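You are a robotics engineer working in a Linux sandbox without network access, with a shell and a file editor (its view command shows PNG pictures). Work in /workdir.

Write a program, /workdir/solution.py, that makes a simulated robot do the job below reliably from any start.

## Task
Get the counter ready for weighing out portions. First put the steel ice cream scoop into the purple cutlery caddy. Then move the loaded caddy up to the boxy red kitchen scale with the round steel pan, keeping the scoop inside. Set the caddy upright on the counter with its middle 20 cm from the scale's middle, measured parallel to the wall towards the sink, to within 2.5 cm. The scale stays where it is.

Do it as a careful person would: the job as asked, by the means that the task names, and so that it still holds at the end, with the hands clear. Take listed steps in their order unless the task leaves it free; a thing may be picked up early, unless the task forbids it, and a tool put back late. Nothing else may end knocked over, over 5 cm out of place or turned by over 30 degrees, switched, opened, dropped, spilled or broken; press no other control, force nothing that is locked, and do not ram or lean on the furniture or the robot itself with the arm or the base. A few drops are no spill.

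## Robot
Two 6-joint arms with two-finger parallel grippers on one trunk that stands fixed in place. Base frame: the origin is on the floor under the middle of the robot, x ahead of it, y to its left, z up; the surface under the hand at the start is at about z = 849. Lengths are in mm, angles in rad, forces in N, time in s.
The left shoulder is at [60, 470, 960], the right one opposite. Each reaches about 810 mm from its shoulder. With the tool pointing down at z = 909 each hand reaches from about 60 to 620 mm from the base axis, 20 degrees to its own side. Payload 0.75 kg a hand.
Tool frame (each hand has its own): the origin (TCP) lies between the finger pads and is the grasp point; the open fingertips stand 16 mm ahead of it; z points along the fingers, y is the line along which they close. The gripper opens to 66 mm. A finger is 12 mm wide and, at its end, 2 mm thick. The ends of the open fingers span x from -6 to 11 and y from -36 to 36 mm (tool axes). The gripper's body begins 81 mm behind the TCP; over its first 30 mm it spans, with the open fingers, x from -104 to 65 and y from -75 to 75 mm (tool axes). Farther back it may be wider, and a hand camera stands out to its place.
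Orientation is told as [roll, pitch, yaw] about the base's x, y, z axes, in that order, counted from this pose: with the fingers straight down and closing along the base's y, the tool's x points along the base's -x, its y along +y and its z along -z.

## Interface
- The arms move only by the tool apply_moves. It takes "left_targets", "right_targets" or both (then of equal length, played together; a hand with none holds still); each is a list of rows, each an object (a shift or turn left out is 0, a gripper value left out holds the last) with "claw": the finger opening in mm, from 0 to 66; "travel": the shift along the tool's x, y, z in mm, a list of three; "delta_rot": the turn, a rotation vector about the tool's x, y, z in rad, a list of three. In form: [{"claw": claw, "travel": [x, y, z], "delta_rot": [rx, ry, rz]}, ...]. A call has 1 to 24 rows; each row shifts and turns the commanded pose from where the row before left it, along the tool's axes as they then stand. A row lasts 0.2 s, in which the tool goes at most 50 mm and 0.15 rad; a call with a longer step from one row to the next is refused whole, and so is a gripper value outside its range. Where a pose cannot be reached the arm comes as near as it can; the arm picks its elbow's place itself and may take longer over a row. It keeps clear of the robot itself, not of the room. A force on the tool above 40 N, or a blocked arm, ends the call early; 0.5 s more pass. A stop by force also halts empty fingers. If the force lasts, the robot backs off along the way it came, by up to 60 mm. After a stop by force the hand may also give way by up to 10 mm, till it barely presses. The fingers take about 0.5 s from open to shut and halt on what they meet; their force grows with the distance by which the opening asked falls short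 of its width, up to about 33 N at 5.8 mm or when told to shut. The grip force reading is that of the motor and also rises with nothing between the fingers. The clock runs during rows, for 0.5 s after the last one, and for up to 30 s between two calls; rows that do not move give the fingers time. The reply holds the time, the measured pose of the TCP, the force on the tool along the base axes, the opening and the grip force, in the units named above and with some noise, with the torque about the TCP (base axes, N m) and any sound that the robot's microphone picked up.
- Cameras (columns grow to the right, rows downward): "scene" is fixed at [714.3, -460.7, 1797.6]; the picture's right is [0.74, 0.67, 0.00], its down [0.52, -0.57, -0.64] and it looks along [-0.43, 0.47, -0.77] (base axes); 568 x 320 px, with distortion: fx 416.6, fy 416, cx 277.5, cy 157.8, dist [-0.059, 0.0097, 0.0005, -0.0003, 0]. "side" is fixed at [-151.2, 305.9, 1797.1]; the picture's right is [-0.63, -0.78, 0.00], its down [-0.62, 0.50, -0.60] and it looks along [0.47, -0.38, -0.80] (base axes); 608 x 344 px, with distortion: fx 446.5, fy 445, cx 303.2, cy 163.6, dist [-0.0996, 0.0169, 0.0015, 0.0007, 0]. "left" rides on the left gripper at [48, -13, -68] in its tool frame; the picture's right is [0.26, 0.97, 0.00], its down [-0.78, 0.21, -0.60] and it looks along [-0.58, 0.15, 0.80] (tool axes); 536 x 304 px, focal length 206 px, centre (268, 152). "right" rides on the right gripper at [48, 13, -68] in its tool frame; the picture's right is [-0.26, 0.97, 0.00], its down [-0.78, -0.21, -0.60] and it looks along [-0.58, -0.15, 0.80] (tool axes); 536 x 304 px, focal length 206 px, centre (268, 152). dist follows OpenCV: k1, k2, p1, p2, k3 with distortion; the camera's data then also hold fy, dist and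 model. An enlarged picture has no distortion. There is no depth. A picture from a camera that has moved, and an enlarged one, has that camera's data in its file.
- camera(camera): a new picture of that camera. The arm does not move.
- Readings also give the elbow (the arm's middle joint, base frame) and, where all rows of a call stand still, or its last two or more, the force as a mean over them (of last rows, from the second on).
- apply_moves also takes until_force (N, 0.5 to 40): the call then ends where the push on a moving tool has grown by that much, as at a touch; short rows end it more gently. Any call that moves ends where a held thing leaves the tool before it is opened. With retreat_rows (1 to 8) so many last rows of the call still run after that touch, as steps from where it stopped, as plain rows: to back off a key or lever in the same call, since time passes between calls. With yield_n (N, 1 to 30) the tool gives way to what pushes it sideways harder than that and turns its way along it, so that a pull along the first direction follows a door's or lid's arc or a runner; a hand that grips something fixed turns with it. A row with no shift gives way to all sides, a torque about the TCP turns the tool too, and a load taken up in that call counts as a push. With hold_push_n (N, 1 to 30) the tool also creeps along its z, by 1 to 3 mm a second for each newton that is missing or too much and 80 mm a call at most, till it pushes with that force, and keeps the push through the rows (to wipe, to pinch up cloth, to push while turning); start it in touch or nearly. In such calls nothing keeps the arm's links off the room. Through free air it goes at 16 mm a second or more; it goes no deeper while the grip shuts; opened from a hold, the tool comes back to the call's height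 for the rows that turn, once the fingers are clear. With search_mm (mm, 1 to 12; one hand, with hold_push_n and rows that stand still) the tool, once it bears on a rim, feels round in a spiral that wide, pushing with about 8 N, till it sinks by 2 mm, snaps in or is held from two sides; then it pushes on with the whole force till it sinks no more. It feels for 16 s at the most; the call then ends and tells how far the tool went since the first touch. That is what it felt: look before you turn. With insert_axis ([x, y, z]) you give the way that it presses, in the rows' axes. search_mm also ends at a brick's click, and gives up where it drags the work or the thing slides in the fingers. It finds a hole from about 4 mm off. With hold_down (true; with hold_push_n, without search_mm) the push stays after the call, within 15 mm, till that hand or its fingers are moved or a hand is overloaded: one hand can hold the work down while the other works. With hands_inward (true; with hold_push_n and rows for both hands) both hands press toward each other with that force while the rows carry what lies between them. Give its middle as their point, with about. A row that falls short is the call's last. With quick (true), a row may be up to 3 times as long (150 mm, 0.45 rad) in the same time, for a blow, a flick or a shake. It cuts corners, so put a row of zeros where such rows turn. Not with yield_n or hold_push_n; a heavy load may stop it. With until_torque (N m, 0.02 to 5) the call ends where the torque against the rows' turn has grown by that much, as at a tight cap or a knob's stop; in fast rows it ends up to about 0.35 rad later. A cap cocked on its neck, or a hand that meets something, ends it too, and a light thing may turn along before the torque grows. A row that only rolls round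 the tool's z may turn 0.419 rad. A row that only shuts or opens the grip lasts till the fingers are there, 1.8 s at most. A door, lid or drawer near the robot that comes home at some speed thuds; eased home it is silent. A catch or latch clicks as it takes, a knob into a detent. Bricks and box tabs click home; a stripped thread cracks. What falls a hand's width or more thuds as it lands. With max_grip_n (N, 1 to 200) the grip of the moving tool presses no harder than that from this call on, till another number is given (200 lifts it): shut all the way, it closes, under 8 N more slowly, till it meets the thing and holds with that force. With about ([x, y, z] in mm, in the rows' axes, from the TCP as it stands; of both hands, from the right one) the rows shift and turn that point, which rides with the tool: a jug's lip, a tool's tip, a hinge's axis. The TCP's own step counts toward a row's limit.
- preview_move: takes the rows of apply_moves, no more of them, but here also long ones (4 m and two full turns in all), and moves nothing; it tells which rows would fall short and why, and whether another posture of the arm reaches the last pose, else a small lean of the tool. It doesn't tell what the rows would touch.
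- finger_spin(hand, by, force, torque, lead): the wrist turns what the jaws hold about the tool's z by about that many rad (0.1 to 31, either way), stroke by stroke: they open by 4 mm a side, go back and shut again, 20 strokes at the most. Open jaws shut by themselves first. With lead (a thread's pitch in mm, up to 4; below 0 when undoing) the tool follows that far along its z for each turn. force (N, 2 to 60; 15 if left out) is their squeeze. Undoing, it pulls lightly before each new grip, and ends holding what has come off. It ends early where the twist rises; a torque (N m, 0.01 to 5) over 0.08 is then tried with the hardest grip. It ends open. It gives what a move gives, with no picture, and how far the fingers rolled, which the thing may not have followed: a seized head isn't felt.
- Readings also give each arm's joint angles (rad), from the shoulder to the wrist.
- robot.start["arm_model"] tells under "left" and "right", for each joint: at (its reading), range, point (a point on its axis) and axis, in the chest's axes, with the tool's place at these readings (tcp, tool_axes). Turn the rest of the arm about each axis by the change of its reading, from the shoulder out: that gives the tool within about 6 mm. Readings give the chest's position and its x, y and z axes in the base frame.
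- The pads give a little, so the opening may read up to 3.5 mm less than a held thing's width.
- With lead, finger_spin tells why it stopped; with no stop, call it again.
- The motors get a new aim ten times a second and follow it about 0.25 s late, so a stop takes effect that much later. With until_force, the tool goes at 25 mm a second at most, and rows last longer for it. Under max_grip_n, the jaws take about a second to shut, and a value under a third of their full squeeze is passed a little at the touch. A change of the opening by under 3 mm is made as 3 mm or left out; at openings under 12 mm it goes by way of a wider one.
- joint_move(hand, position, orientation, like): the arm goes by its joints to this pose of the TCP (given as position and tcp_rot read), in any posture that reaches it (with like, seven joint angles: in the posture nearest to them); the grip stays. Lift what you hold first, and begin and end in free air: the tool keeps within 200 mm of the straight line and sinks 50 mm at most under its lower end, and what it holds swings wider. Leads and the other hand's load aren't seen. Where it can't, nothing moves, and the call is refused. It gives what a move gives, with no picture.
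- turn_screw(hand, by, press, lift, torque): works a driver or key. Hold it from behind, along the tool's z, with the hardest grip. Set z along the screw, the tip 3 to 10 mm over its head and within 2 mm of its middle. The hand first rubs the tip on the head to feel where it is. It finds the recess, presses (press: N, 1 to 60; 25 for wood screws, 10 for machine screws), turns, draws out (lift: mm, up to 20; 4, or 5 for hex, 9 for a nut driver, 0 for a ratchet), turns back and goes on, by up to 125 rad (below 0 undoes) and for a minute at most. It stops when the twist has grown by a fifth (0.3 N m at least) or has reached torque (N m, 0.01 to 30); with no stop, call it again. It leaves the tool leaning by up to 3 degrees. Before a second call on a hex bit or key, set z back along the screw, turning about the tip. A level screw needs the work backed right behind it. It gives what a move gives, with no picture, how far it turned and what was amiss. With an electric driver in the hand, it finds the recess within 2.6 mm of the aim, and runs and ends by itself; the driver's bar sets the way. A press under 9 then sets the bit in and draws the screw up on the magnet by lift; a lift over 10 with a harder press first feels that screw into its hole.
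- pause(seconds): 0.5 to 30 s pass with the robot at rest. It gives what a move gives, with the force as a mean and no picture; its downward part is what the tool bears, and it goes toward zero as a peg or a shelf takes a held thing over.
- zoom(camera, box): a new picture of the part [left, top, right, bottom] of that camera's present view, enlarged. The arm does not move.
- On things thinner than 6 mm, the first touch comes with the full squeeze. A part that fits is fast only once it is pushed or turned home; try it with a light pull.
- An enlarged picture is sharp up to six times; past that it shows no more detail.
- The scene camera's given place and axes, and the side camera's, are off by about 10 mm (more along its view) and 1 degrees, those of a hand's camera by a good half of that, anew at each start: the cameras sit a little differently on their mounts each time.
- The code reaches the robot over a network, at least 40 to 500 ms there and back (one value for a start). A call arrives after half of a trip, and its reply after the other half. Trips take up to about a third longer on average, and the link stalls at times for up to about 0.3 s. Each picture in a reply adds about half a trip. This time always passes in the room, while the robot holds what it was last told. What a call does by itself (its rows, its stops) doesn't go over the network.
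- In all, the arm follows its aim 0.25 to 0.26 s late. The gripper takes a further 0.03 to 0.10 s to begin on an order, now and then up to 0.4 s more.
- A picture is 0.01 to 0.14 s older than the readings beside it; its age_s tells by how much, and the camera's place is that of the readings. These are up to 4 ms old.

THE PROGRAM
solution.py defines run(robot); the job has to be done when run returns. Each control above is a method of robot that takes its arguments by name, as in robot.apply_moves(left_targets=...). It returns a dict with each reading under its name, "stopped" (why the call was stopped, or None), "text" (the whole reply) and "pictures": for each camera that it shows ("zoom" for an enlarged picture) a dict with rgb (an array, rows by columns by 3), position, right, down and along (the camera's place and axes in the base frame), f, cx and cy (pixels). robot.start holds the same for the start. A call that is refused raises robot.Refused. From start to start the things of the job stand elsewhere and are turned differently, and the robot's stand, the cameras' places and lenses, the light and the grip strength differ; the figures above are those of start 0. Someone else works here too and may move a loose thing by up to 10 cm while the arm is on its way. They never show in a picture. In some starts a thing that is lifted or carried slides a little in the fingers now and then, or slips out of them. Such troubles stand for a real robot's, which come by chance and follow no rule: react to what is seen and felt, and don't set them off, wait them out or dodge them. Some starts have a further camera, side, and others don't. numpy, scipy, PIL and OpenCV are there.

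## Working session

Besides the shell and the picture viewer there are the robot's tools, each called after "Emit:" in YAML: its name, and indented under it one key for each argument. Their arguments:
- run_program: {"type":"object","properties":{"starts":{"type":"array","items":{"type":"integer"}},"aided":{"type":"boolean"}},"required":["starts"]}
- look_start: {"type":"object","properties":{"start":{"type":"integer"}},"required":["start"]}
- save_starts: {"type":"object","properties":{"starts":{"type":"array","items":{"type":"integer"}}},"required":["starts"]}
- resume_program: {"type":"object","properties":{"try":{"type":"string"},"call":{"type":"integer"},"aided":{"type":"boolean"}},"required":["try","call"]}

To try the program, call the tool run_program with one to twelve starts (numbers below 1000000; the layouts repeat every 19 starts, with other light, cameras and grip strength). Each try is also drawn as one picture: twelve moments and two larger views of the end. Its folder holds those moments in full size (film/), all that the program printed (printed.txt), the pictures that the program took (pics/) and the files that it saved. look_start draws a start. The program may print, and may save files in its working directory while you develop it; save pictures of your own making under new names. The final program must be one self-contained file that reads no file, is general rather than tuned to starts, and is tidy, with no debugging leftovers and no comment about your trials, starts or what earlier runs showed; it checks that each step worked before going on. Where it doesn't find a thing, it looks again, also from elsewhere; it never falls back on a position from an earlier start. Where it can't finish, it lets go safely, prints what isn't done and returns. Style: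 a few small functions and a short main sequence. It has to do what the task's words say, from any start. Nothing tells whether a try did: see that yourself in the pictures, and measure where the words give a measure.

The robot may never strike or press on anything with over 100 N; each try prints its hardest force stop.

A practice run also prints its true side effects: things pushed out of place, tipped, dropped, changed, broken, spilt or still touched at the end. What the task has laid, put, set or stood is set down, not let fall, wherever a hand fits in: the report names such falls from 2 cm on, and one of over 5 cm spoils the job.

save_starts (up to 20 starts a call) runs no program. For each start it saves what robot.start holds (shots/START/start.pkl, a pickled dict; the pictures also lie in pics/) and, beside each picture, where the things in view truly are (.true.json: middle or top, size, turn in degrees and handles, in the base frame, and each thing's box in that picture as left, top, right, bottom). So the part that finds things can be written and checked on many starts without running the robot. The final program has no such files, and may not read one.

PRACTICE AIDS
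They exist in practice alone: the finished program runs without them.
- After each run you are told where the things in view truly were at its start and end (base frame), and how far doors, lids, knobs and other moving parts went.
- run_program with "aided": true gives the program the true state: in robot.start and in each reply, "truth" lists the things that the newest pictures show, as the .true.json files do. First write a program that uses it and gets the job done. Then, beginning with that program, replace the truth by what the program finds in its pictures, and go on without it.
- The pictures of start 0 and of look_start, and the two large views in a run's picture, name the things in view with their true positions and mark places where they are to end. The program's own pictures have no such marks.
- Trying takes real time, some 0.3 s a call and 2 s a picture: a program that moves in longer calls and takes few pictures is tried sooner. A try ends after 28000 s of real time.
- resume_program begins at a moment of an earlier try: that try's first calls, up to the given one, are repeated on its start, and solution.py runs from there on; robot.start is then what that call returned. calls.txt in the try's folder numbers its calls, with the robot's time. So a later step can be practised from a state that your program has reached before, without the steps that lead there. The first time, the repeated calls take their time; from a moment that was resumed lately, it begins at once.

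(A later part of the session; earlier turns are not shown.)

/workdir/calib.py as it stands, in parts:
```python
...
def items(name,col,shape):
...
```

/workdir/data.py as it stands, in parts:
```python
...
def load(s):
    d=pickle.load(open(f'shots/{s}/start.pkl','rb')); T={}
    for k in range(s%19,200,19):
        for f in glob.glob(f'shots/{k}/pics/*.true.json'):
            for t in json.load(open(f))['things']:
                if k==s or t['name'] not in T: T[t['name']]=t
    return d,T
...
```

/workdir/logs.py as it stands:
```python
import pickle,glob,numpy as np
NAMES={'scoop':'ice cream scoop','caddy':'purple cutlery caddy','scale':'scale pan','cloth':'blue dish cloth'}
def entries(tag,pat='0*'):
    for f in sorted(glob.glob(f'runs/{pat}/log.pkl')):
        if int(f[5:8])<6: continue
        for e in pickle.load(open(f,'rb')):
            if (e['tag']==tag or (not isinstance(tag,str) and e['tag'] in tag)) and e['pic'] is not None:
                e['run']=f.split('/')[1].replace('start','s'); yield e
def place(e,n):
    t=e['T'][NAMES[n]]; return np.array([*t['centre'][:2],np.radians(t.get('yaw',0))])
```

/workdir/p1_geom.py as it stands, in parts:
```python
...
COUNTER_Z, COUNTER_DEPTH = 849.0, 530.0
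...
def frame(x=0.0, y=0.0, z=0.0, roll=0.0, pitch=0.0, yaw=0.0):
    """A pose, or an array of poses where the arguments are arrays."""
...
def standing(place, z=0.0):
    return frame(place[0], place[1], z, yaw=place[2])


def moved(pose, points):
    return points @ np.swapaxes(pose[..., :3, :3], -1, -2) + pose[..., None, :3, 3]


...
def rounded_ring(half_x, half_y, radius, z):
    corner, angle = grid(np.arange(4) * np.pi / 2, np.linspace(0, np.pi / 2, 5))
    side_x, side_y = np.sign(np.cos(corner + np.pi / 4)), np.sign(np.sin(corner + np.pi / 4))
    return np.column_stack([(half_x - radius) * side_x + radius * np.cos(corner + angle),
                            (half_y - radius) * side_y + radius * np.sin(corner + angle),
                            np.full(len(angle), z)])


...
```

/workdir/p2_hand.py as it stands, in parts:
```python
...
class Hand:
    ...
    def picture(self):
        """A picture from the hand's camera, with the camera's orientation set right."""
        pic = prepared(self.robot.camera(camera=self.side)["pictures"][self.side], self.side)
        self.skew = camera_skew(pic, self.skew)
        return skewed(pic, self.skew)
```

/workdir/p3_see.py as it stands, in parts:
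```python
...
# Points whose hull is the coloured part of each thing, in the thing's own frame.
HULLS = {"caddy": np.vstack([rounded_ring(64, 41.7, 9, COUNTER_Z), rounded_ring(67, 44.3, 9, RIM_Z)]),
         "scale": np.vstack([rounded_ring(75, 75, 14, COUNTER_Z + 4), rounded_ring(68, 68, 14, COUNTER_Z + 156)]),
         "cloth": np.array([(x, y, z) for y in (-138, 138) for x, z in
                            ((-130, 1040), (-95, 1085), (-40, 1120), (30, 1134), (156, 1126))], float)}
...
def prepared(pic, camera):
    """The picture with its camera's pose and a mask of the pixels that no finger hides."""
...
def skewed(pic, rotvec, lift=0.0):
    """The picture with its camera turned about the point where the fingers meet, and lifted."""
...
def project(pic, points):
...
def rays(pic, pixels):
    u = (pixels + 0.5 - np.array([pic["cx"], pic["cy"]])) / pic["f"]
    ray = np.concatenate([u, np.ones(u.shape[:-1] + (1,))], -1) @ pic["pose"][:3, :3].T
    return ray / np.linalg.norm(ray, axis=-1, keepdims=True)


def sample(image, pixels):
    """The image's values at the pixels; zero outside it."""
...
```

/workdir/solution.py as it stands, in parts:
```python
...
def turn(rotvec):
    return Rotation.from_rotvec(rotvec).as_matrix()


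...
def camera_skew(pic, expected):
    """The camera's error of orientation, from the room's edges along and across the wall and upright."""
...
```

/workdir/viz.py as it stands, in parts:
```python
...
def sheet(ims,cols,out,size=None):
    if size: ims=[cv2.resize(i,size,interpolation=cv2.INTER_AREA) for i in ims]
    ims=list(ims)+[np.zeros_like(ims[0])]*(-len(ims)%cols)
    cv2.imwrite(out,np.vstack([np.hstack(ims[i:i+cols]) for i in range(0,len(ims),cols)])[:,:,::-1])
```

View /workdir/v/a.png

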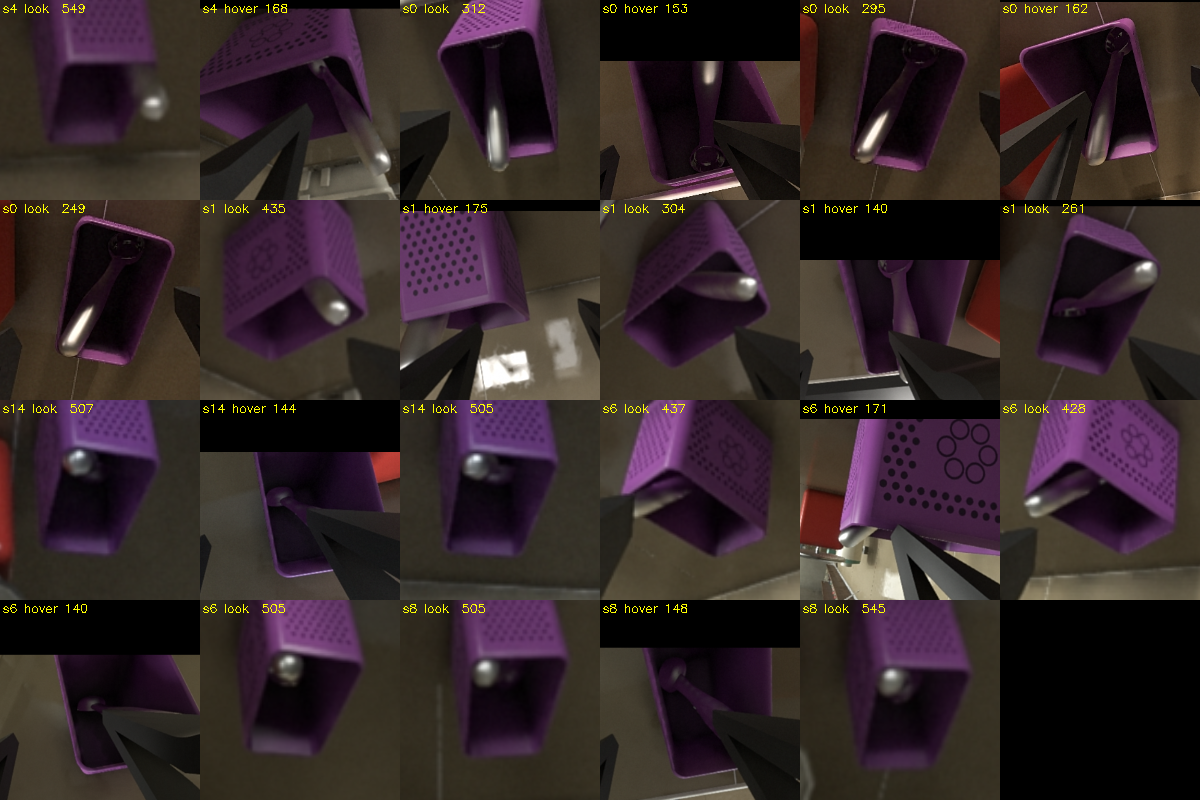

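```bash
cd /workdir; cat t3.py | head -30; cat data.py; sed -n 1,40p t4.py | cut -c1-200
```

```text
from calib import *
from viz import sheet
# mean appearance of the scoop, aligned by truth + local search
def top(pic,c,yaw,res=1.5):
    a,b=np.meshgrid(np.arange(-130,130,res),np.arange(-55,55,res))
    P=np.dstack([c[0]+a*np.cos(yaw)-b*np.sin(yaw),c[1]+a*np.sin(yaw)+b*np.cos(yaw),a*0+862])
    uv=project(pic,P).astype(np.float32); return cv2.remap(pic['rgb'],uv[...,0],uv[...,1],cv2.INTER_LINEAR)
ims=[]
for s,n,pic,T in pics:
    if isinstance(s,str) and n=='left' and len(ims)<12:
        S=T['ice cream scoop']; cam=skewed(pic,np.r_[level(pic,n)[0],0])
        im=top(cam,S['centre'],np.radians(S['yaw']),0.7).copy()
        for a in(-95,-60,0,47,95): cv2.line(im,(int((a+130)/.7),0),(int((a+130)/.7),12),(0,255,0),1)
        for b in(-24,-13,0,13,24): cv2.line(im,(0,int((b+55)/.7)),(20,int((b+55)/.7)),(0,255,0),1)
        ims.append(im)
sheet(ims,4,'v/a.png')
# counter edge
for s in range(19):
    d,T=load(s); out=[]
    for n in('left','right'):
        pic=d['pictures'][n]; cam=skewed(pic,np.r_[level(pic,n)[0],0]); xs=np.arange(150,700,4.)
        X,Y=np.meshgrid(xs,np.arange(-600,500,10.),indexing='ij'); uv=project(cam,np.dstack([X,Y,X*0+850])).astype(np.float32)
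        g=cv2.remap(np.where(clear_view(pic,n),pic['rgb'].mean(-1),np.nan).astype(np.float32),uv[...,0],uv[...,1],cv2.INTER_NEAREST,borderValue=np.nan)
        import warnings; warnings.simplefilter('ignore')
        lv=np.nanmedian(g,1); b=lv>1.7*np.nanmedian(lv[xs>430])
        out.append(xs[b&(xs<430)].max() if (b&(xs<430)).any() else None)
    print(s,out,T.get('drainer cover',{}).get('centre'),T.get('tiled counter',{}).get('top'))
import pickle, json, glob, os, numpy as np
def load(s):
    d=pickle.load(open(f'shots/{s}/start.pkl','rb')); T={}
    for k in range(s%19,200,19):
        for f in glob.glob(f'shots/{k}/pics/*.true.json'):
            for t in json.load(open(f))['things']:
                if k==s or t['name'] not in T: T[t['name']]=t
    return d,T
def starts(): return sorted(int(x) for x in os.listdir('shots'))
from calib import *
from viz import sheet
import time
OX={0:0,1:0,2:50,3:0,4:100,5:100,6:50,7:50,8:100,9:0,10:0,11:50,12:100,13:50,14:50,15:50,16:100,17:50,18:50}
rows=[];ims=[];t=time.time()
for s,n,pic,T in pics:
    S=T['ice cream scoop']; ox=OX[(s if isinstance(s,int) else int(s.split('start')[1]))%19]
    cam=skewed(pic,np.r_[level(pic,n)[0],0]) if n in('left','right') else pic
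    ok=clear_view(pic,n)&~cv2.dilate((tinted(pic,'purple')|tinted(pic,'red')|tinted(pic,'blue')).astype(np.uint8),np.ones((5,5),np.uint8)).astype(bool)
    sc,p,vis,m=match_scoop(cam,ok,(280+ox,-450),(740+ox,320),np.radians(np.arange(0,360,6)),3.)
    e=np.hypot(*(p[:2]-S['centre'][:2])); dy=(np.degrees(p[2])-S['yaw']+180)%360-180
    rows.append((sc,e,dy,vis,s,n))
    if n=='scene' and len(ims)<0: ims.append(cv2.cvtColor(((m+.45)*255).astype(np.uint8),cv2.COLOR_GRAY2RGB))
print(time.time()-t,len(rows))
good=[r for r in rows if r[1]<50 and abs(r[2])<15]; bad=[r for r in rows if r not in good]
print('good',len(good),np.percentile([r[0] for r in good],[0,5,10,25,50,90]).round(2))
print('bad',len(bad),[(round(float(r[0]),2),round(r[1]),round(r[2]),r[4],r[5]) for r in sorted(bad,key=lambda r:-r[0])[:12]])
for s in starts():
    b=max([r for r in rows if r[4]==s and r[5]!='side'],key=lambda r:r[0]); print((s,b[5],round(float(b[0]),2),round(b[1]),round(b[2])),end=' ')
```

```bash
cd /workdir; cat > p3b_find.py <<'E'


def tinted(pic, name):
    """Mask of the pixels that have the thing's colour."""
    r, g, b = cv2.GaussianBlur(pic["rgb"].astype(np.float32), (0, 0), 0.7).transpose(2, 0, 1)
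    if name == "caddy":
        return np.minimum(r, b) - g > 0.17 * (np.maximum(r, b) + 10)
    if name == "scale":
        return (r - 2 * g + b > 0.3 * (r + 10)) & (b - g < 0.2 * (r - g))
    return b - np.maximum(r, g) > 0.33 * (b + 10)


def beyond(pixels, shape):
    """How far each pixel lies outside the hull of the shape's pixels."""
    hull = shape[cv2.convexHull(shape.astype(np.float32), returnPoints=False)[:, 0]]
    edge = np.roll(hull, -1, 0) - hull
    normal = edge[:, ::-1] * [1, -1] / np.maximum(np.hypot(*edge.T), 1e-9)[:, None]
    return (pixels @ normal.T - (hull * normal).sum(1)).max(1)


def fit_outline(pic, name, outline, start, leeway):
    """Fit the thing's place so that its shape runs along the outline; parts of it may be hidden."""
    def shape(v):
        return project(skewed(pic, v[3:6], v[6]), moved(standing(v), HULLS[name]))

    def misfit(v, slack):
        off = (beyond(outline, shape(v)) + 0.5) / slack
        off = np.where(off > 0, np.sqrt(np.log1p(off * off)), off / np.sqrt(1 + off * off / 2))
        return np.r_[off * np.sqrt(60 / len(off)), (v[:3] - start) / leeway, v[3:6] / 0.006, v[6] / 6]

    v = np.r_[start, 0, 0, 0, 0]
    for slack in np.sqrt(len(outline)) / 2, 1.0:
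        fit = least_squares(misfit, v, args=(slack,), x_scale=[3, 3, 0.03, 0.003, 0.003, 0.003, 3], max_nfev=20)
        v = fit.x
    return fit.cost, v[:3], shape(v)


def find_box(pic, name, guess=None):
    """(place, share of it that shows) for the caddy, the scale or the cloth; None if it isn't in the picture."""
    mask = cv2.morphologyEx(tinted(pic, name).astype(np.uint8), cv2.MORPH_CLOSE, np.ones((3, 3)))
    contours = cv2.findContours(mask, cv2.RETR_EXTERNAL, cv2.CHAIN_APPROX_NONE)[0]
    for contour in sorted(contours, key=cv2.contourArea, reverse=True)[:4]:
        pixels = contour[:, 0].astype(float)
        ray = rays(pic, pixels.mean(0))
        x, y, _ = pic["pose"][:3, 3] + ray * (HULLS[name][:, 2].mean() - pic["pose"][2, 3]) / min(ray[2], -0.01)
        if cv2.contourArea(contour) < 200 or not (150 < x < 1000 and abs(y) < 900):
            continue
        outline = pixels[(beyond(pixels, pixels) > -1.5 - len(pixels) / 400) & sample(pic["clear"], pixels)]
        if len(outline) < 25:
            continue
        starts = [guess] if guess is not None else [(x, y, yaw) for yaw in YAWS[name]]
        leeway = [25, 25, 0.1] if guess is not None else [200, 200, 0.3]
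        cost, place, shape = min((fit_outline(pic, name, outline, np.array(s), leeway) for s in starts), key=lambda f: f[0])
        area = cv2.contourArea(cv2.convexHull(shape.astype(np.float32)))
        on_line = np.abs(beyond(outline, shape) + 0.5) < 1.2 + np.sqrt(area) / 100
        return place, cv2.contourArea(cv2.convexHull(contour)) / area, on_line.mean(), cost
    return None
YAWS = {"caddy": (0, 0.8, 1.57, -0.8), "scale": (0, 0.5, -0.5), "cloth": (0,)}
E
cat > mk.sh <<'E'
#!/bin/sh
cat p1_geom.py p2_hand.py p3_see.py p3b_find.py p4_plan.py p5_job.py dev_aided.py main_aided.py > solution.py
E
./mk.sh; cat > t6.py <<'E'
from solution import *
from logs import entries,place
from data import load,starts
import sys,time
def cam(e): return skewed(prepared(e['pic'],e['side']),e['skew'])
def show(rows,title):
    g=np.array([r[2:] for r in rows if r[2] is not None and len(r)>3])
    print(title,'n',len(rows),'found',len(g))
    if len(g):
        e=np.hypot(g[:,0],g[:,1]); print('   err pct',np.percentile(e,[50,80,95,100]).round(),'mean',g[:,:3].mean(0).round(1),'share',np.percentile(g[:,3],[0,10,50,100]).round(2),'line',np.percentile(g[:,4],[0,10,50]).round(2))
        for r in sorted([r for r in rows if len(r)>3],key=lambda r:-np.hypot(r[2],r[3]))[:4]:
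            if np.hypot(r[2],r[3])>THR: print('     ',r[0],r[1],np.round(r[2:],2).tolist())
def ev(run,tag,pic,name,t,guess=None):
    f=find_box(pic,name,guess)
    if f is None: return (run,tag,None)
    d=f[0]-t; per=np.pi/2 if name=='scale' else np.pi
    return (run,tag,d[0],d[1],np.degrees((d[2]+per/2)%per-per/2),*f[1:])
if __name__=='__main__':
    THR=22; t0=time.time()
    for name,tags in(('caddy',['park','look caddy','look loaded','look pair']),('scale',['park','look scale','look pair']),('cloth',['park','cloth'])):
        for tag in tags:
            show([ev(e['run'],e['side'],cam(e),name,place(e,name)) for e in entries(tag) if NAMES[name] in e['T'] and e['T'][NAMES['caddy']]['tilt']<5],name+' '+tag)
    print(time.time()-t0)
E
python t6.py
```

```text
caddy park n 16 found 13
   err pct [10. 15. 26. 34.] mean [ 1.3 -0.5  5.6] share [0.82 0.87 0.95 1.04] line [0.9  0.91 0.99]
      008_s6 right [26.46, 21.94, 81.98, 1.04, 1.0, 3.79]
caddy look caddy n 12 found 12
   err pct [12. 17. 24. 31.] mean [-9.  -3.   1.2] share [0.78 0.8  0.98 1.  ] line [0.99 1.   1.  ]
      008_s14 right [-27.29, -14.75, -0.04, 0.94, 1.0, 9.06]
caddy look loaded n 15 found 15
   err pct [11. 17. 27. 29.] mean [-5.4 -0.7  0.5] share [0.81 0.98 0.98 1.03] line [0.91 0.94 0.99]
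      008_s14 right [-24.61, -15.43, -0.76, 0.98, 1.0, 9.42]
      008_s14 right [-22.67, -13.57, 0.7, 0.98, 1.0, 9.45]
caddy look pair n 5 found 5
   err pct [10. 19. 22. 23.] mean [-7.2 -5.  -0.5] share [0.62 0.62 0.67 1.  ] line [0.99 0.99 0.99]
      008_s14 right [-20.59, -11.07, 0.12, 0.98, 1.0, 6.54]Traceback (most recent call last):
  File "/workdir/t6.py", line 22, in <module>
    show([ev(e['run'],e['side'],cam(e),name,place(e,name)) for e in entries(tag) if NAMES[name] in e['T'] and e['T'][NAMES['caddy']]['tilt']<5],name+' '+tag)
          ~~^^^^^^^^^^^^^^^^^^^^^^^^^^^^^^^^^^^^^^^^^^^^^^
  File "/workdir/t6.py", line 14, in ev
    f=find_box(pic,name,guess)
  File "/workdir/solution.py", line 381, in find_box
    return place, cv2.contourArea(cv2.convexHull(contour)) / area, on_line.mean(), cost
                  ~~~~~~~~~~~~~~~~~~~~~~~~~~~~~~~~~~~~~~~~~^~~~~~
ZeroDivisionError: float division by zero
```

```bash
cd /workdir; sed -i 's|area = cv2.contourArea(cv2.convexHull(shape.astype(np.float32)))|area = cv2.contourArea(cv2.convexHull(shape.astype(np.float32))) + 1|' p3b_find.py; ./mk.sh; python t6.py | tail -n +11 | cut -c1-170; cat > t7.py <<'E'
import t6
from t6 import *
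t6.THR=45
OX={0:0,1:0,2:50,3:0,4:100,5:100,6:50,7:50,8:100,9:0,10:0,11:50,12:100,13:50,14:50,15:50,16:100,17:50,18:50}
D={s:load(s) for s in starts()}
for name in('caddy','scale','cloth'):
    for c in('scene','side'):
        show([ev(s,c,prepared(d['pictures'][c],c),name,place({'T':T},name)) for s,(d,T) in D.items() if c in d['pictures'] and NAMES[name] in T],name+' '+c)
E
python t7.py | cut -c1-170
```

```text
caddy look pair n 5 found 5
   err pct [10. 19. 22. 23.] mean [-7.2 -5.  -0.5] share [0.62 0.62 0.67 1.  ] line [0.99 0.99 0.99]
      008_s14 right [-20.59, -11.07, 0.12, 0.98, 1.0, 6.54]
scale park n 16 found 16
   err pct [  26.  991. 1131. 1311.] mean [  1.3 393.9   4.9] share [2.00e-02 3.00e-02 2.80e-01 4.06e+02] line [0.24 0.28 0.81]
      008_s1 left [-185.09, 1297.78, -28.65, 406.0, 1.0, 8.29]
      008_s8 left [-32.82, 1070.94, 28.14, 0.03, 0.24, 46.6]
      008_s17 left [107.51, 999.16, -16.88, 0.02, 0.28, 46.97]
      006_s4 left [150.11, 979.99, 6.23, 0.06, 0.49, 45.14]
scale look scale n 8 found 8
   err pct [15. 37. 47. 49.] mean [ 9.3  7.  -0.5] share [0.86 0.87 0.93 1.04] line [0.82 0.86 0.9 ]
      006_s4 right [41.46, 25.22, 0.14, 1.04, 0.82, 28.86]
      008_s1 right [44.38, 6.53, 0.57, 0.92, 0.88, 13.99]
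      008_s17 right [12.92, 22.1, -0.25, 0.88, 0.88, 15.96]
scale look pair n 5 found 5
   err pct [ 8. 11. 13. 13.] mean [-5.3 -0.4  0.5] share [0.7  0.71 0.8  0.81] line [0.89 0.9  0.95]
cloth park n 16 found 8
   err pct [ 21. 443. 456. 457.] mean [-160.9    3.6   -0.5] share [0.01 0.01 0.29 0.67] line [1. 1. 1.]
      008_s8 left [-457.46, 5.3, -1.86, 0.01, 1.0, 4.65]
      006_s4 left [-453.95, 21.04, 2.02, 0.01, 1.0, 3.72]
      008_s14 left [-425.71, 16.47, -2.06, 0.01, 1.0, 3.82]
      008_s6 left [24.88, -0.56, -1.95, 0.67, 1.0, 3.59]
cloth cloth n 8 found 8
   err pct [31. 35. 44. 49.] mean [24.2  8.8 -0.7] share [0.87 0.94 1.01 1.04] line [0.54 0.73 0.87]
      008_s6 left [40.26, 27.57, -1.01, 1.03, 0.85, 16.96]
      008_s8 left [32.93, 12.77, -0.42, 1.0, 0.88, 21.69]
      006_s4 left [33.39, 8.43, -1.53, 0.97, 0.99, 8.26]
      008_s17 left [31.15, 6.01, -1.01, 1.04, 0.92, 15.21]
14.174272298812866
caddy scene n 38 found 38
   err pct [17. 25. 28. 34.] mean [-0.6 -5.8 -0.1] share [0.71 0.96 0.98 1.03] line [0.86 0.95 1.  ]
caddy side n 38 found 38
   err pct [11. 15. 24. 27.] mean [-1.9 -1.1 -0.2] share [0.83 0.96 0.99 1.01] line [0.8  0.93 1.  ]
scale scene n 34 found 18
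   err pct [ 20.  26. 111. 125.] mean [-0.7 12.9 -1.2] share [0.09 0.57 0.73 0.91] line [0.72 0.82 0.91]
      36 scene [-3.78, 124.55, -4.86, 0.66, 0.82, 18.03]
      5 scene [0.3, 108.67, 8.9, 0.78, 0.72, 25.58]
scale side n 34 found 21
   err pct [ 13.  23.  37. 130.] mean [-8.1  5.7 -4.9] share [0.05 0.46 0.72 0.83] line [0.34 0.68 0.91]
      22 side [-124.35, 36.17, -22.14, 0.15, 0.34, 48.82]
cloth scene n 26 found 23
   err pct [ 35.  56.  73. 102.] mean [-10.6  -2.2   9.7] share [0.01 0.03 0.85 0.94] line [0.61 0.68 0.8 ]
      5 scene [-101.04, -16.57, 80.35, 0.01, 0.89, 21.86]
      17 scene [-65.52, -32.25, 72.1, 0.01, 0.98, 25.55]
      11 scene [-0.4, -71.4, -0.91, 0.78, 0.68, 25.64]
      36 scene [-43.93, -51.46, 70.52, 0.04, 0.61, 41.69]
cloth side n 26 found 22
   err pct [26. 38. 50. 72.] mean [5.4 5.3 3. ] share [0.03 0.09 0.85 1.01] line [0.49 0.72 0.87]
      27 side [-58.29, -41.64, 72.62, 0.04, 0.71, 36.64]
      11 side [31.42, 38.79, -0.27, 0.97, 0.85, 16.85]
      34 side [14.91, 43.76, 0.24, 0.9, 0.8, 22.82]
```

```bash
cd /workdir; cat > t8.py <<'E'
from t6 import *
from viz import sheet
ims=[]
for e in list(entries('look scale'))[:4]+list(entries('look pair'))[:2]:
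    pic=cam(e); im=pic['rgb'].copy(); m=tinted(pic,'scale').astype(np.uint8)
    cv2.drawContours(im,cv2.findContours(m,cv2.RETR_LIST,cv2.CHAIN_APPROX_NONE)[0],-1,(255,255,0),1)
    for p,col in((place(e,'scale'),(0,255,0)),(find_box(pic,'scale')[0],(0,255,255))):
        cv2.polylines(im,[cv2.convexHull(np.int32(np.rint(project(pic,moved(standing(p),HULLS['scale'])))))],True,col,1)
    cv2.putText(im,e['run']+str(np.degrees(e['skew']).round(1)),(2,290),0,.5,(255,255,255)); ims.append(im)
sheet(ims,2,'v/a.png')
E
python t8.py
```

```text
(no output)
```

View /workdir/v/a.png

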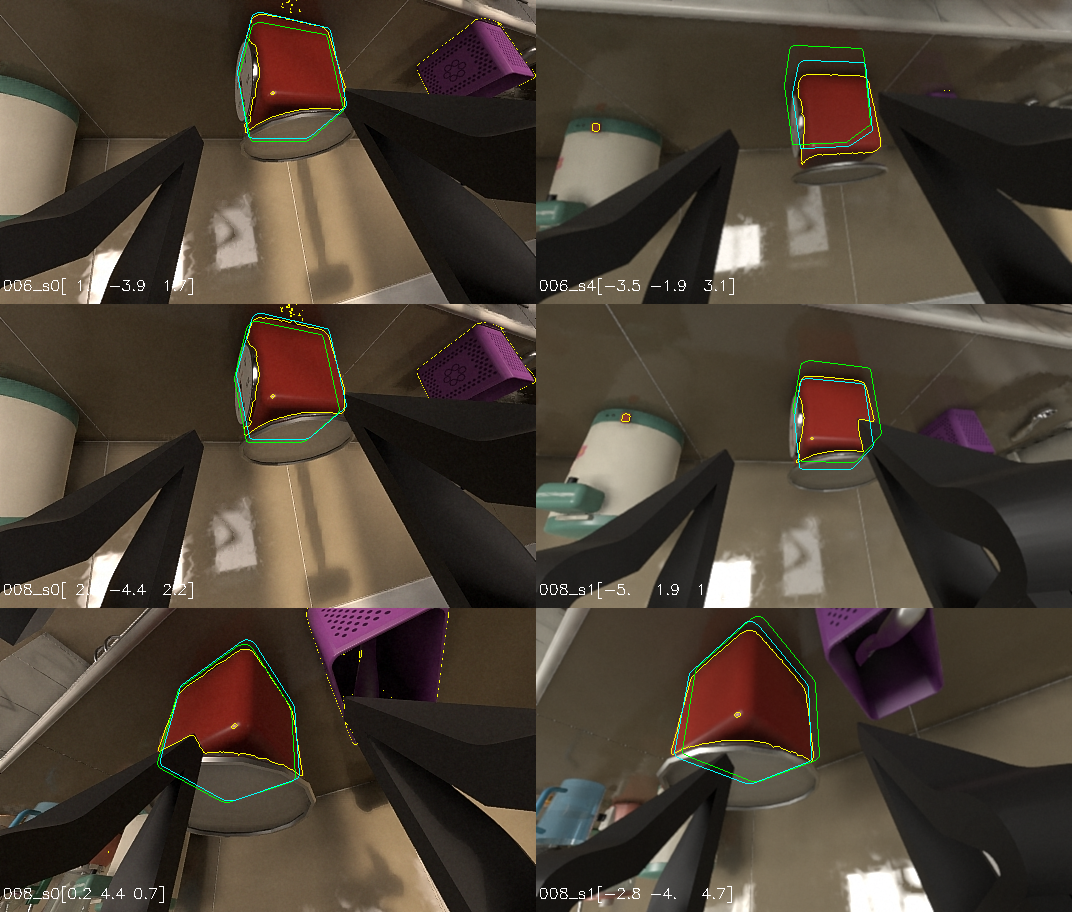

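```bash
cd /workdir; cat > t9.py <<'E'
from t6 import *
import solution as S, collections, pickle
# pseudo truth for the pitch: fit camera rotation with known places
E=[e for e in entries(['park','cloth','look scale','look caddy','look scoop','hover scoop','look loaded','hover caddy','look pair','back'])]
by=collections.defaultdict(list)
for e in E: by[e['run'],e['side']].append(e)
sh={'left':np.array([60,470,960.]),'right':np.array([60,-470,960.])}
for k,es in by.items():
    if k[0] not in('008_s0','008_s1','006_s4','008_s14'): continue
    print(k)
    for e in es:
        pic=prepared(e['pic'],e['side'])
        t=cv2.dilate((tinted(pic,'caddy')|tinted(pic,'scale')).astype(np.uint8),np.ones((9,9)))>0
        sk=camera_skew(dict(pic,clear=pic['clear']&~t),np.zeros(3))
        w=e['pose'][:3,3]-200*e['pose'][:3,2]-sh[e['side']]; a=np.arctan2(w[1],w[0])
        if len(es)>5 and e['tag'] not in('cloth',): print('   %-12s'%e['tag'],np.degrees(e['skew']).round(1),np.degrees(sk).round(1),'arm',np.degrees(turn([0,0,-a])@sk).round(1),'tool',np.degrees(e['pose'][:3,:3].T@sk).round(1))
E
python t9.py
```

```text
('006_s4', 'left')
   park         [-1.1  0.5 -2.6] [-1.1  0.5 -2.6] arm [-1.1  0.3 -2.6] tool [ 2.4 -0.3  1.5]
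   look scoop   [-0.1  1.8 -1.3] [-0.1  1.8 -1.3] arm [-1.1  1.4 -1.3] tool [1.  1.6 1. ]
   hover scoop  [ 1.1  0.7 -1.1] [ 1.1  0.7 -1.2] arm [ 0.6  1.1 -1.2] tool [0.4 1.1 1.3]
   look scoop   [ 0.2 -2.4 -1.9] [-0.  -0.3 -2. ] arm [ 0.2 -0.3 -2. ] tool [ 0.6 -0.4  1.9]
   hover scoop  [-1.   0.4 -2.1] [-1.   0.5 -2.1] arm [-1.  -0.1 -2.1] tool [ 1.5 -0.5  1.7]
('006_s4', 'right')
   park         [-3.8 -4.6  1.2] [-4.  -4.6  1.8] arm [-4.7 -3.9  1.8] tool [ 3.9 -0.9 -4.9]
   look scale   [-3.5 -1.9  3.1] [-5.   2.8  1.8] arm [-4.2 -3.9  1.8] tool [ 1.8  4.2 -3.9]
   look caddy   [-0.2 -6.2  3.2] [-0.2 -6.2  3.2] arm [-6.  -1.5  3.2] tool [-0.6 -5.9 -3.8]
   look scoop   [-0.5 -6.1  5.2] [-0.5 -6.   5.1] arm [-5.4 -2.6  5.1] tool [ 1.  -4.5 -6.5]
   hover scoop  [-0.2 -6.1  4.9] [-0.3 -6.1  4.9] arm [-5.2 -3.2  4.9] tool [ 1.3 -4.4 -6.4]
   look caddy   [-0.1 -6.1  3.3] [ 0.1 -0.6  2.9] arm [-0.5 -0.2  2.9] tool [-1.8 -0.6 -2.3]
   look scoop   [ 0.1 -6.   4.4] [ 0.3 -2.8  4.7] arm [-2.3 -1.7  4.7] tool [-0.2 -2.4 -5. ]
   hover scoop  [-0.4 -5.9  5.3] [-0.4 -2.4  3.9] arm [-2.3 -0.9  3.9] tool [-0.1 -1.4 -4.4]
   look loaded  [-0.2 -6.1  3.3] [-0.2 -5.   3.3] arm [-4.8 -1.2  3.3] tool [-0.8 -4.7 -3.6]
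   hover caddy  [-2.7 -4.8  3.4] [-2.2 -4.9  2.4] arm [-4.1 -3.5  2.4] tool [ 4.   2.2 -3.8]
('008_s0', 'left')
   park         [ 1.6 -0.3  1.3] [ 1.8 -0.7  1.4] arm [ 1.9 -0.4  1.4] tool [-2.3  0.6 -0.1]
   look caddy   [ 0.2 -1.3  1.5] [ 0.2 -1.4  1.5] arm [ 1.2 -0.6  1.5] tool [-1.7 -0.6 -0.9]
   look scoop   [ 2.2 -1.1  0.5] [ 2.2 -1.3  0.5] arm [ 2.5 -0.4  0.5] tool [-1.7  1.9 -0.2]
   hover scoop  [-1.  -1.5  0.3] [-1.2 -0.7 -1.5] arm [-0.2 -1.4 -1.5] tool [ 1.6 -0.5  1.2]
   back         [ 2.5 -0.7 -1.4] [ 2.3 -0.7 -1.3] arm [ 2.3  0.7 -1.3] tool [-1.1 -2.4  0.9]
   look loaded  [-0.  -2.3  1.4] [-0.  -2.3  1.4] arm [ 2.1 -1.   1.4] tool [-1.3 -2.  -1.2]
('008_s0', 'right')
   park         [2.2 0.5 2.5] [2.2 0.6 2.5] arm [2.3 0.2 2.5] tool [-3.1 -1.  -0.9]
   look scale   [ 2.8 -4.4  2.2] [ 0.7 -4.3  2.3] arm [ 4.3 -1.   2.3] tool [ 0.1 -4.2 -2.8]
   hover caddy  [-0.6  3.9 -0.6] [-1.9  3.9 -0.5] arm [ 3.7  2.3 -0.5] tool [-1.5 -3.9 -1.3]
   look loaded  [1.7 1.6 2.5] [1.7 1.6 2.5] arm [2.3 0.2 2.5] tool [-2.2  0.7 -2.5]
   hover caddy  [2.4 1.3 3.1] [1.5 1.9 1. ] arm [2.4 0.3 1. ] tool [-1.4  2.  -0.9]
   look loaded  [2.8 3.8 2.1] [1.7 0.8 2. ] arm [ 1.8 -0.4  2. ] tool [-1.8  0.1 -2. ]
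   look pair    [0.2 4.4 0.7] [0.2 0.7 0.7] arm [0.7 0.3 0.7] tool [-0.2  0.7 -0.7]
('008_s1', 'left')
   park         [ 6.4 -0.3 -3.8] [ 6.5 -0.3 -3.8] arm [ 6.5  0.6 -3.8] tool [-2.2  4.   6. ]
   look caddy   [ 6.  -2.9 -3.6] [ 6.  -2.8 -3.5] arm [ 6.2  2.1 -3.5] tool [-3.5  2.6  6.1]
   look scoop   [ 4.4 -0.8 -5.7] [ 4.4 -0.5 -5.7] arm [ 4.1  1.6 -5.7] tool [-4.4  0.5  5.7]
   hover scoop  [ 4.4 -0.1 -6.2] [ 2.5  2.7 -1.9] arm [ 1.3  3.5 -1.9] tool [ 3.6 -1.   1.9]
   look caddy   [ 5.9 -2.5 -3.7] [ 5.9 -2.5 -3.7] arm [ 6.   2.3 -3.7] tool [-3.3  2.7  6. ]
   look scoop   [ 5.3 -1.5 -5.5] [ 1.4  2.5 -4.2] arm [ 0.1  2.8 -4.2] tool [1.7 2.7 4. ]
   hover scoop  [ 4.1 -1.  -6.3] [ 0.9 -0.4  0.3] arm [1.  0.  0.3] tool [ 0.5  0.9 -0.3]
   back         [ 2.4 -6.5 -5.8] [ 0.8 -5.3  3.7] arm [ 3.2 -4.2  3.7] tool [ 3.4 -0.6  5.5]
('008_s1', 'right')
   park         [-4.5 -4.5  1.9] [-4.5 -4.5  1.9] arm [-5.  -3.9  1.9] tool [ 4.1 -0.5 -5.1]
   look scale   [-5.   1.9  1.4] [-5.   1.9  1.4] arm [-3.3 -4.2  1.4] tool [ 2.7  3.6 -3.3]
   look loaded  [-3.2 -5.6  2.4] [-3.2 -5.2  2.5] arm [-4.8 -3.7  2.5] tool [ 4.  -0.  -5.2]
   hover caddy  [-2.7 -4.1  3.7] [-2.4 -3.9  4. ] arm [-4.6  0.3  4. ] tool [-1.2 -3.7 -4.6]
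   look loaded  [-2.6 -4.6  3.2] [-2.6 -4.8  3.2] arm [-4.1 -3.6  3.2] tool [ 4.8  0.1 -4.1]
   hover caddy  [-0.3 -1.5  2. ] [ 0.4 -0.4  1. ] arm [ 0.1 -0.6  1. ] tool [ 0.3  0.4 -1. ]
   look loaded  [-2.  -4.5  3.6] [-2.3  1.7  3.4] arm [-1.2  2.6  3.4] tool [ 1.1  2.7 -3.3]
   look pair    [-2.8 -4.   4.7] [-2.8 -1.5  4.8] arm [-3.1  0.8  4.8] tool [ 0.2 -2.6 -5.2]
('008_s14', 'left')
('008_s14', 'right')
   park         [-3.8 -3.1  4. ] [-3.8 -3.   4. ] arm [-4.2 -2.4  4. ] tool [ 1.7  0.1 -6.1]
   look scale   [-5.1  0.7  3.2] [-5.1  0.9  3.2] arm [-2.1 -4.7  3.2] tool [ 0.1  3.2 -5.1]
   look caddy   [-1.5 -2.7  4.5] [-1.4  0.1  4.5] arm [-0.4  1.3  4.5] tool [-1.1  0.6 -4.5]
   look scoop   [-1.7 -3.7  5.3] [-2.1 -1.6  1.1] arm [-2.4  1.1  1.1] tool [ 1.7  0.1 -2.3]
   hover scoop  [-1.4 -4.3  6.2] [-2.4 -4.   2.1] arm [-4.7 -0.3  2.1] tool [ 3.  -0.  -4.1]
   back         [-5.4 -1.8  4.6] [-5.4 -1.8  4.5] arm [-4.3  3.9  4.5] tool [ 2.5  1.7 -6.6]
   look loaded  [-1.4 -2.8  4.3] [-1.4 -2.7  4.3] arm [-3.   0.3  4.3] tool [-0.2 -2.2 -4.8]
   hover caddy  [-3.9  1.   5.9] [1.6 0.  2.6] arm [ 1.  -1.3  2.6] tool [ 2.8 -0.2 -1.1]
   look loaded  [-2.  -3.   4.4] [-2.  -3.2  4.4] arm [-3.8 -0.2  4.4] tool [ 0.4 -2.3 -5.3]
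   look pair    [-3.9 -0.5  2.6] [-3.9 -0.4  2.6] arm [-1.6 -3.6  2.6] tool [ 1.2  1.3 -4.4]
```

```bash
cd /workdir; cat > t10.py <<'E'
from t6 import *
import collections
E=[e for e in entries(['park','look scale','look caddy','look loaded','look pair']) if e['T'][NAMES['caddy']]['tilt']<5]
def free(pic,name,t):
    mask=cv2.morphologyEx(tinted(pic,name).astype(np.uint8),cv2.MORPH_CLOSE,np.ones((3,3)))
    cs=cv2.findContours(mask,0,1)[0]
    if not cs: return None
    px=max(cs,key=cv2.contourArea)[:,0].astype(float)
    o=px[(beyond(px,px)>-1.5-len(px)/400)&sample(pic['clear'],px)]
    if len(o)<100 or np.linalg.norm(px.mean(0)-project(pic,np.array([[t[0],t[1],920]]))[0])>45: return None
    def res(v,k):
        d=(beyond(o,project(pic,moved(frame(v[0],v[1],v[3],yaw=v[2]),HULLS[name])))+0.5)/k
        return np.where(d>0,np.sqrt(np.log1p(d*d)),d/np.sqrt(1+d*d/2))
    v=np.r_[t,0]
    for k in(8,1): s=least_squares(res,v,args=(k,),x_scale=[3,3,.03,3]); v=s.x
    return np.r_[v[:2]-t[:2],v[3]],2*s.cost/len(o)
for name in('caddy','scale'):
    A=[];B=[];C=[];info=[]
    for e in E:
        if NAMES[name] not in e['T']: continue
        pic=cam(e); t=place(e,name); r=free(pic,name,t)
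        if r is None: continue
        A.append(np.cross(e['skew'],e['pose'][:3,2]*200)); B.append(r[0]); ray=np.r_[t[:2],920]-pic['pose'][:3,3]; C.append(ray); info.append((e['run'],e['tag'],e['side'][0],r[1]))
    A,B,C=map(np.array,(A,B,C)); u=C/np.linalg.norm(C,axis=1,keepdims=True)
    print(name,len(A),'mean',B.mean(0).round(1),'along ray %',(100*(B*u).sum(1)/np.linalg.norm(C,axis=1)).mean().round(1),(100*(B*u).sum(1)/np.linalg.norm(C,axis=1)).std().round(1))
    for k in(-.25,0,.25,.5,.75,1): print('  ',k,(B+k*A).std(0).round(1))
    if name=='scale':
        for i,b,a,c in zip(info,B,A,C): print(i[:3],round(i[3],2),b.round(),a.round(),c.round())
E
python t10.py
```

```text
caddy 45 mean [-7.  -1.9  4.2] along ray % -1.7 2.2
   -0.25 [9.6 8.2 8.8]
   0 [9.6 8.4 8.1]
   0.25 [9.9 8.9 7.5]
   0.5 [10.4  9.7  7.1]
   0.75 [11.2 10.7  6.8]
   1 [12.2 11.9  6.8]
scale 31 mean [-9.8  1.8 15.2] along ray % -3.2 3.9
   -0.25 [17.7  8.2 12.9]
   0 [17.   7.8 12.7]
   0.25 [16.4  7.6 12.6]
   0.5 [16.1  7.7 12.7]
   0.75 [15.9  8.1 12.8]
   1 [16.   8.8 13.1]
('006_s0', 'look scale', 'r') 0.47 [-15.  -6.   1.] [10.  7.  7.] [ 300.  168. -249.]
('006_s4', 'park', 'r') 0.83 [-26.  -4.  18.] [12. -9.  2.] [ 360.  -22. -297.]
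('006_s4', 'look scale', 'r') 0.41 [27. 22. 40.] [ 3. -2.  2.] [ 396.  133. -207.]
('006_s4', 'look caddy', 'r') 0.63 [-23.   2.   8.] [14.  6. 13.] [ 389. -163. -339.]
('006_s4', 'look caddy', 'r') 0.67 [-22.   1.   6.] [14.  7. 13.] [ 389. -165. -339.]
('006_s4', 'look loaded', 'r') 0.74 [-20.  -0.   5.] [14.  7. 13.] [ 388. -164. -334.]
('008_s0', 'park', 'r') 0.72 [-14.  -3.  17.] [-5. 10.  2.] [ 233.   39. -297.]
('008_s0', 'look scale', 'r') 0.54 [-14.   2.   5.] [11. 12.  9.] [ 300.  169. -247.]
('008_s0', 'look loaded', 'r') 0.49 [5. 1. 7.] [-6.  6. -0.] [ 115. -136. -316.]
('008_s0', 'look pair', 'r') 0.5 [-4.  8. 27.] [-14.   1.  -5.] [ 170. -158. -241.]
('008_s1', 'park', 'r') 0.63 [-9.  2. 15.] [ 10. -10.   1.] [ 283.   -2. -294.]
('008_s1', 'look scale', 'r') 0.4 [ 49.   8. -16.] [ -7. -13.  -6.] [ 348.  135. -278.]
('008_s1', 'look pair', 'r') 0.5 [ -3. -12.  22.] [16. -5.  6.] [ 169. -179. -234.]
('008_s14', 'park', 'r') 0.53 [-15.  -4.  16.] [ 4. -5. -0.] [ 408.   95. -298.]
('008_s14', 'look scale', 'r') 0.46 [-5. -6. 14.] [-6. -4. -8.] [ 433.  251. -220.]
('008_s14', 'look caddy', 'r') 0.59 [-36.  -8.  33.] [5. 3. 4.] [ 452.  -20. -390.]
('008_s14', 'look loaded', 'r') 0.59 [-37.  -8.  36.] [6. 3. 4.] [ 453.  -29. -390.]
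('008_s14', 'look loaded', 'r') 0.34 [-24. -10.  13.] [7. 1. 4.] [ 353.  -95. -389.]
('008_s14', 'look pair', 'r') 0.52 [-14.   0.  12.] [-1. -5. -3.] [ 485.  124. -407.]
('008_s17', 'look scale', 'r') 0.51 [14. 23. -9.] [13. -7.  5.] [ 303.  163. -249.]
('008_s6', 'park', 'r') 0.75 [-5.  2. 11.] [ 5. -6. -0.] [ 288.   91. -297.]
('008_s6', 'look scale', 'r') 0.42 [6. 5. 4.] [-2. -4. -4.] [ 347.  230. -208.]
('008_s6', 'look loaded', 'l') 0.27 [-5.  4.  7.] [12. 11.  3.] [ 227. -508. -303.]
('008_s6', 'look loaded', 'r') 0.35 [-24.  -1.  11.] [5. 1. 3.] [ 340.  -48. -388.]
('008_s6', 'look pair', 'r') 0.43 [-8. -0. 20.] [ 6. -1.  2.] [ 194. -200. -265.]
('008_s8', 'park', 'r') 0.69 [-21.   6.  28.] [-2. -1. -1.] [ 389.  -64. -300.]
('008_s8', 'look scale', 'r') 0.37 [-0.  2. 10.] [-1.  3.  1.] [ 399.  213. -221.]
('008_s8', 'look caddy', 'r') 0.47 [-15.  11.  28.] [ 2. -2.  1.] [ 378. -202. -395.]
('008_s8', 'look loaded', 'r') 0.44 [-18.   8.  25.] [ 1. -3.  0.] [ 373. -206. -392.]
('008_s8', 'look loaded', 'r') 0.52 [-13.   7.  40.] [ 3. -2.  1.] [ 364.  -64. -422.]
('008_s8', 'look pair', 'r') 0.43 [-11.   4.  19.] [ 3. -4.  2.] [ 398. -139. -364.]
```

```bash
cd /workdir; cat > t11.py <<'E'
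from t6 import *
import sys
name=sys.argv[1]
E=[(cam(e),place(e,name),1) for e in entries(['park','look scale','look caddy','look loaded','look pair','look scoop']) if e['T'][NAMES['caddy']]['tilt']<3 and NAMES[name] in e['T']]
for s in range(38):
    d,T=load(s)
    if NAMES[name] in T:
        for c in('side','scene'):
            if c in d['pictures']: E.append((prepared(d['pictures'][c],c),place({'T':T},name),0))
print([t['size'] for t in T.values() if 'scale' in t['name'] or 'caddy' in t['name']])
def outl(pic,t):
    mask=cv2.morphologyEx(tinted(pic,name).astype(np.uint8),cv2.MORPH_CLOSE,np.ones((3,3)))
    cs=cv2.findContours(mask,0,1)[0]
    if not cs: return None
    px=max(cs,key=cv2.contourArea)[:,0].astype(float)
    o=px[(beyond(px,px)>-1.5-len(px)/400)&sample(pic['clear'],px)]
    if len(o)<100 or np.linalg.norm(px.mean(0)-project(pic,np.array([[t[0],t[1],920]]))[0])>40: return None
    return o[::max(1,len(o)//70)]
D=[(p,t,h,outl(p,t)) for p,t,h in E]; D=[d for d in D if d[3] is not None]; D=[d for d in D if d[2]][:45]+[d for d in D if not d[2]][:25]; print(len(D),sum(d[2] for d in D))
def hull(p): return np.vstack([rounded_ring(p[0],p[1],p[4],COUNTER_Z+p[5]),rounded_ring(p[2],p[3],p[4],COUNTER_Z+p[6])])
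p0=np.array([75,75,68,68,14,4,156,.5] if name=='scale' else [64,41.7,67,44.3,9,0,132,.5])
def res1(p,v,d,k):
    pic,t,h,o=d; q=skewed(pic,v[3:6])
    off=(beyond(o,project(q,moved(standing(t),hull(p))+v[:3]))+p[7])/k
    return np.r_[np.where(off>0,np.sqrt(np.log1p(off*off)),off/np.sqrt(1+off*off/2))*1.5,v[:3]/8,v[3:]/.016]
from scipy.sparse import lil_matrix
x=np.r_[p0,np.zeros(6*len(D))]; ns=[len(d[3])+6 for d in D]; S=lil_matrix((sum(ns)+8,len(x))); r=0
for i,n in enumerate(ns): S[r:r+n,:8]=1; S[r:r+n,8+6*i:14+6*i]=1; r+=n
S[r:,:8]=1
f=lambda x,k:np.concatenate([res1(x[:8],x[8+6*i:14+6*i],d,k) for i,d in enumerate(D)]+[(x[:8]-p0)/[5,5,5,5,5,3,5,1]])
for k in(6,2,1):
    s=least_squares(f,x,args=(k,),jac_sparsity=S,x_scale=np.r_[[1]*7,.2,np.tile([3,3,3,.005,.005,.005],len(D))],max_nfev=30); x=s.x; print(k,x[:8].round(2),round(s.cost))
V=x[8:].reshape(-1,6); print(V[:,:3].mean(0).round(1),V[:,:3].std(0).round(1),np.degrees(V[:,3:].std(0)).round(2))
E
python t11.py scale & python t11.py caddy > v/c.txt; wait; cat v/c.txt
```

```text
Traceback (most recent call last):
  File "/workdir/t11.py", line 10, in <module>
    print([t['size'] for t in T.values() if 'scale' in t['name'] or 'caddy' in t['name']])
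           ~^^^^^^^^
KeyError: 'size'
Traceback (most recent call last):
  File "/workdir/t11.py", line 10, in <module>
    print([t['size'] for t in T.values() if 'scale' in t['name'] or 'caddy' in t['name']])
           ~^^^^^^^^
KeyError: 'size'
```

```bash
cd /workdir; sed -i "s/t\['size'\] for t/t.get('size') for t/" t11.py; python t11.py scale & python t11.py caddy > v/c.txt; wait; cat v/c.txt
```

```text
[[135.0, 90.0, 132.0], None, [150.0, 158.0, 170.0]]
58 33
6 [ 76.64  76.14  72.67  75.1   17.86   8.94 150.77   1.25] 338
2 [ 77.48  76.51  74.87  75.76  20.01   8.74 151.18   1.36] 1151
1 [ 77.16  76.19  75.    75.77  20.3    8.19 151.3    1.15] 2218
[-0.4 -0.5  0.3] [9.7 8.6 8.1] [0.49 0.89 0.88]
[[135.0, 90.0, 132.0], None, [150.0, 158.0, 170.0]]
70 45
6 [ 67.82  44.99  68.09  44.46  13.     2.53 130.49   0.71] 120
2 [ 68.3   45.56  68.72  44.93  13.76   2.35 130.82   0.95] 473
1 [ 68.74  46.03  69.21  45.25  14.25   2.08 130.89   1.1 ] 1196
[ 0.5 -1.9  0.2] [7.9 8.4 8.8] [0.49 0.5  0.46]
```

```bash
cd /workdir; python - <<'E'
s=open('t11.py').read()
a=s.index("def hull(p)"); b=s.index("def res1")
s=s[:a]+'''H=(75,75) if name=='scale' else (67.5,45)
def hull(p): return np.vstack([rounded_ring(H[0]-p[0],H[1]-p[0],p[4]-p[0]/2,COUNTER_Z+p[5]),rounded_ring(*H,p[4],COUNTER_Z+p[5]+p[1]),rounded_ring(*H,p[4],COUNTER_Z+p[6]-p[3]),rounded_ring(H[0]-p[2],H[1]-p[2],p[4]-p[2]/2,COUNTER_Z+p[6])])
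p0=np.array([5,6,8,10,14,4,158,.7] if name=='scale' else [2,3,1,2,10,0,132,.7])
'''+s[b:]
open('t11.py','w').write(s)
E
python t11.py scale & python t11.py caddy > v/c.txt; wait; cat v/c.txt
```

```text
[[135.0, 90.0, 132.0], None, [150.0, 158.0, 170.0]]
58 33
6 [  5.13   5.28   6.74   7.11  18.26   6.25 157.38   1.24] 344
2 [  2.42   4.44   1.65  13.89  18.97   9.11 155.15   0.94] 1153
1 [  2.58   5.18   1.29  14.15  19.48   9.19 155.34   0.73] 2213
[-0.5 -1.   0.5] [9.4 7.6 7.6] [0.55 0.82 0.86]
[[135.0, 90.0, 132.0], None, [150.0, 158.0, 170.0]]
70 45
6 [  3.04   2.82   0.43   3.19  13.24   1.05 131.14   0.62] 121
2 [  5.02   2.99   0.57   4.64  13.46   2.29 132.66   0.69] 489
1 [  6.96   4.13   0.69   5.73  13.66   3.56 134.82   0.77] 1242
[-0.4 -2.3  0.5] [8.  8.3 9.1] [0.47 0.49 0.47]
```

```bash
cd /workdir; python - <<'E'
s=open('p3_see.py').read()
a=s.index('HULLS = {'); b=s.index('         "cloth"')
s=s[:a]+'''HULLS = {"caddy": np.vstack([rounded_ring(67.5, 45, 13, COUNTER_Z + z) for z in (3, 131)]),
         "scale": np.vstack([rounded_ring(75, 75, 19, COUNTER_Z + z) for z in (10, 152)]),
'''+s[b:]
open('p3_see.py','w').write(s)
E
./mk.sh; cat > t8.py <<'E'
from t6 import *
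from viz import sheet
ims=[]
for e in list(entries('park'))[1::2][:4]+list(entries('look pair'))[:5]+list(entries('look scale'))[1:4]:
    pic=cam(e); t=place(e,'scale')
    mask=cv2.morphologyEx(tinted(pic,'scale').astype(np.uint8),cv2.MORPH_CLOSE,np.ones((3,3)))
    px=max(cv2.findContours(mask,0,1)[0],key=cv2.contourArea)[:,0].astype(float)
    o=px[(beyond(px,px)>-1.5-len(px)/400)&sample(pic['clear'],px)]
    def sh(v): return project(pic,moved(frame(v[0],v[1],v[3],yaw=v[2]),HULLS['scale']))
    def res(v,k):
        d=(beyond(o,sh(v))+0.8)/k
        return np.where(d>0,np.sqrt(np.log1p(d*d)),d/np.sqrt(1+d*d/2))
    v=np.r_[t,0]
    for k in(8,1): v=least_squares(res,v,args=(k,),x_scale=[3,3,.03,3]).x
    S=sh(v); c=S.mean(0); k=250/np.ptp(S,axis=0).max(); f=lambda p:(p-c)*k+150
    im=cv2.warpAffine(pic['rgb'],np.array([[k,0,150-k*c[0]],[0,k,150-k*c[1]]]),(300,300))
    cv2.polylines(im,[cv2.convexHull(np.int32(np.rint(f(S))))],True,(0,255,255),1)
    for p in np.int32(np.rint(f(o))): cv2.circle(im,tuple(p.tolist()),1,(255,255,0),-1)
    ims.append(im)
sheet(ims,4,'v/a.png')
E
python t8.py
```

```text
(no output)
```

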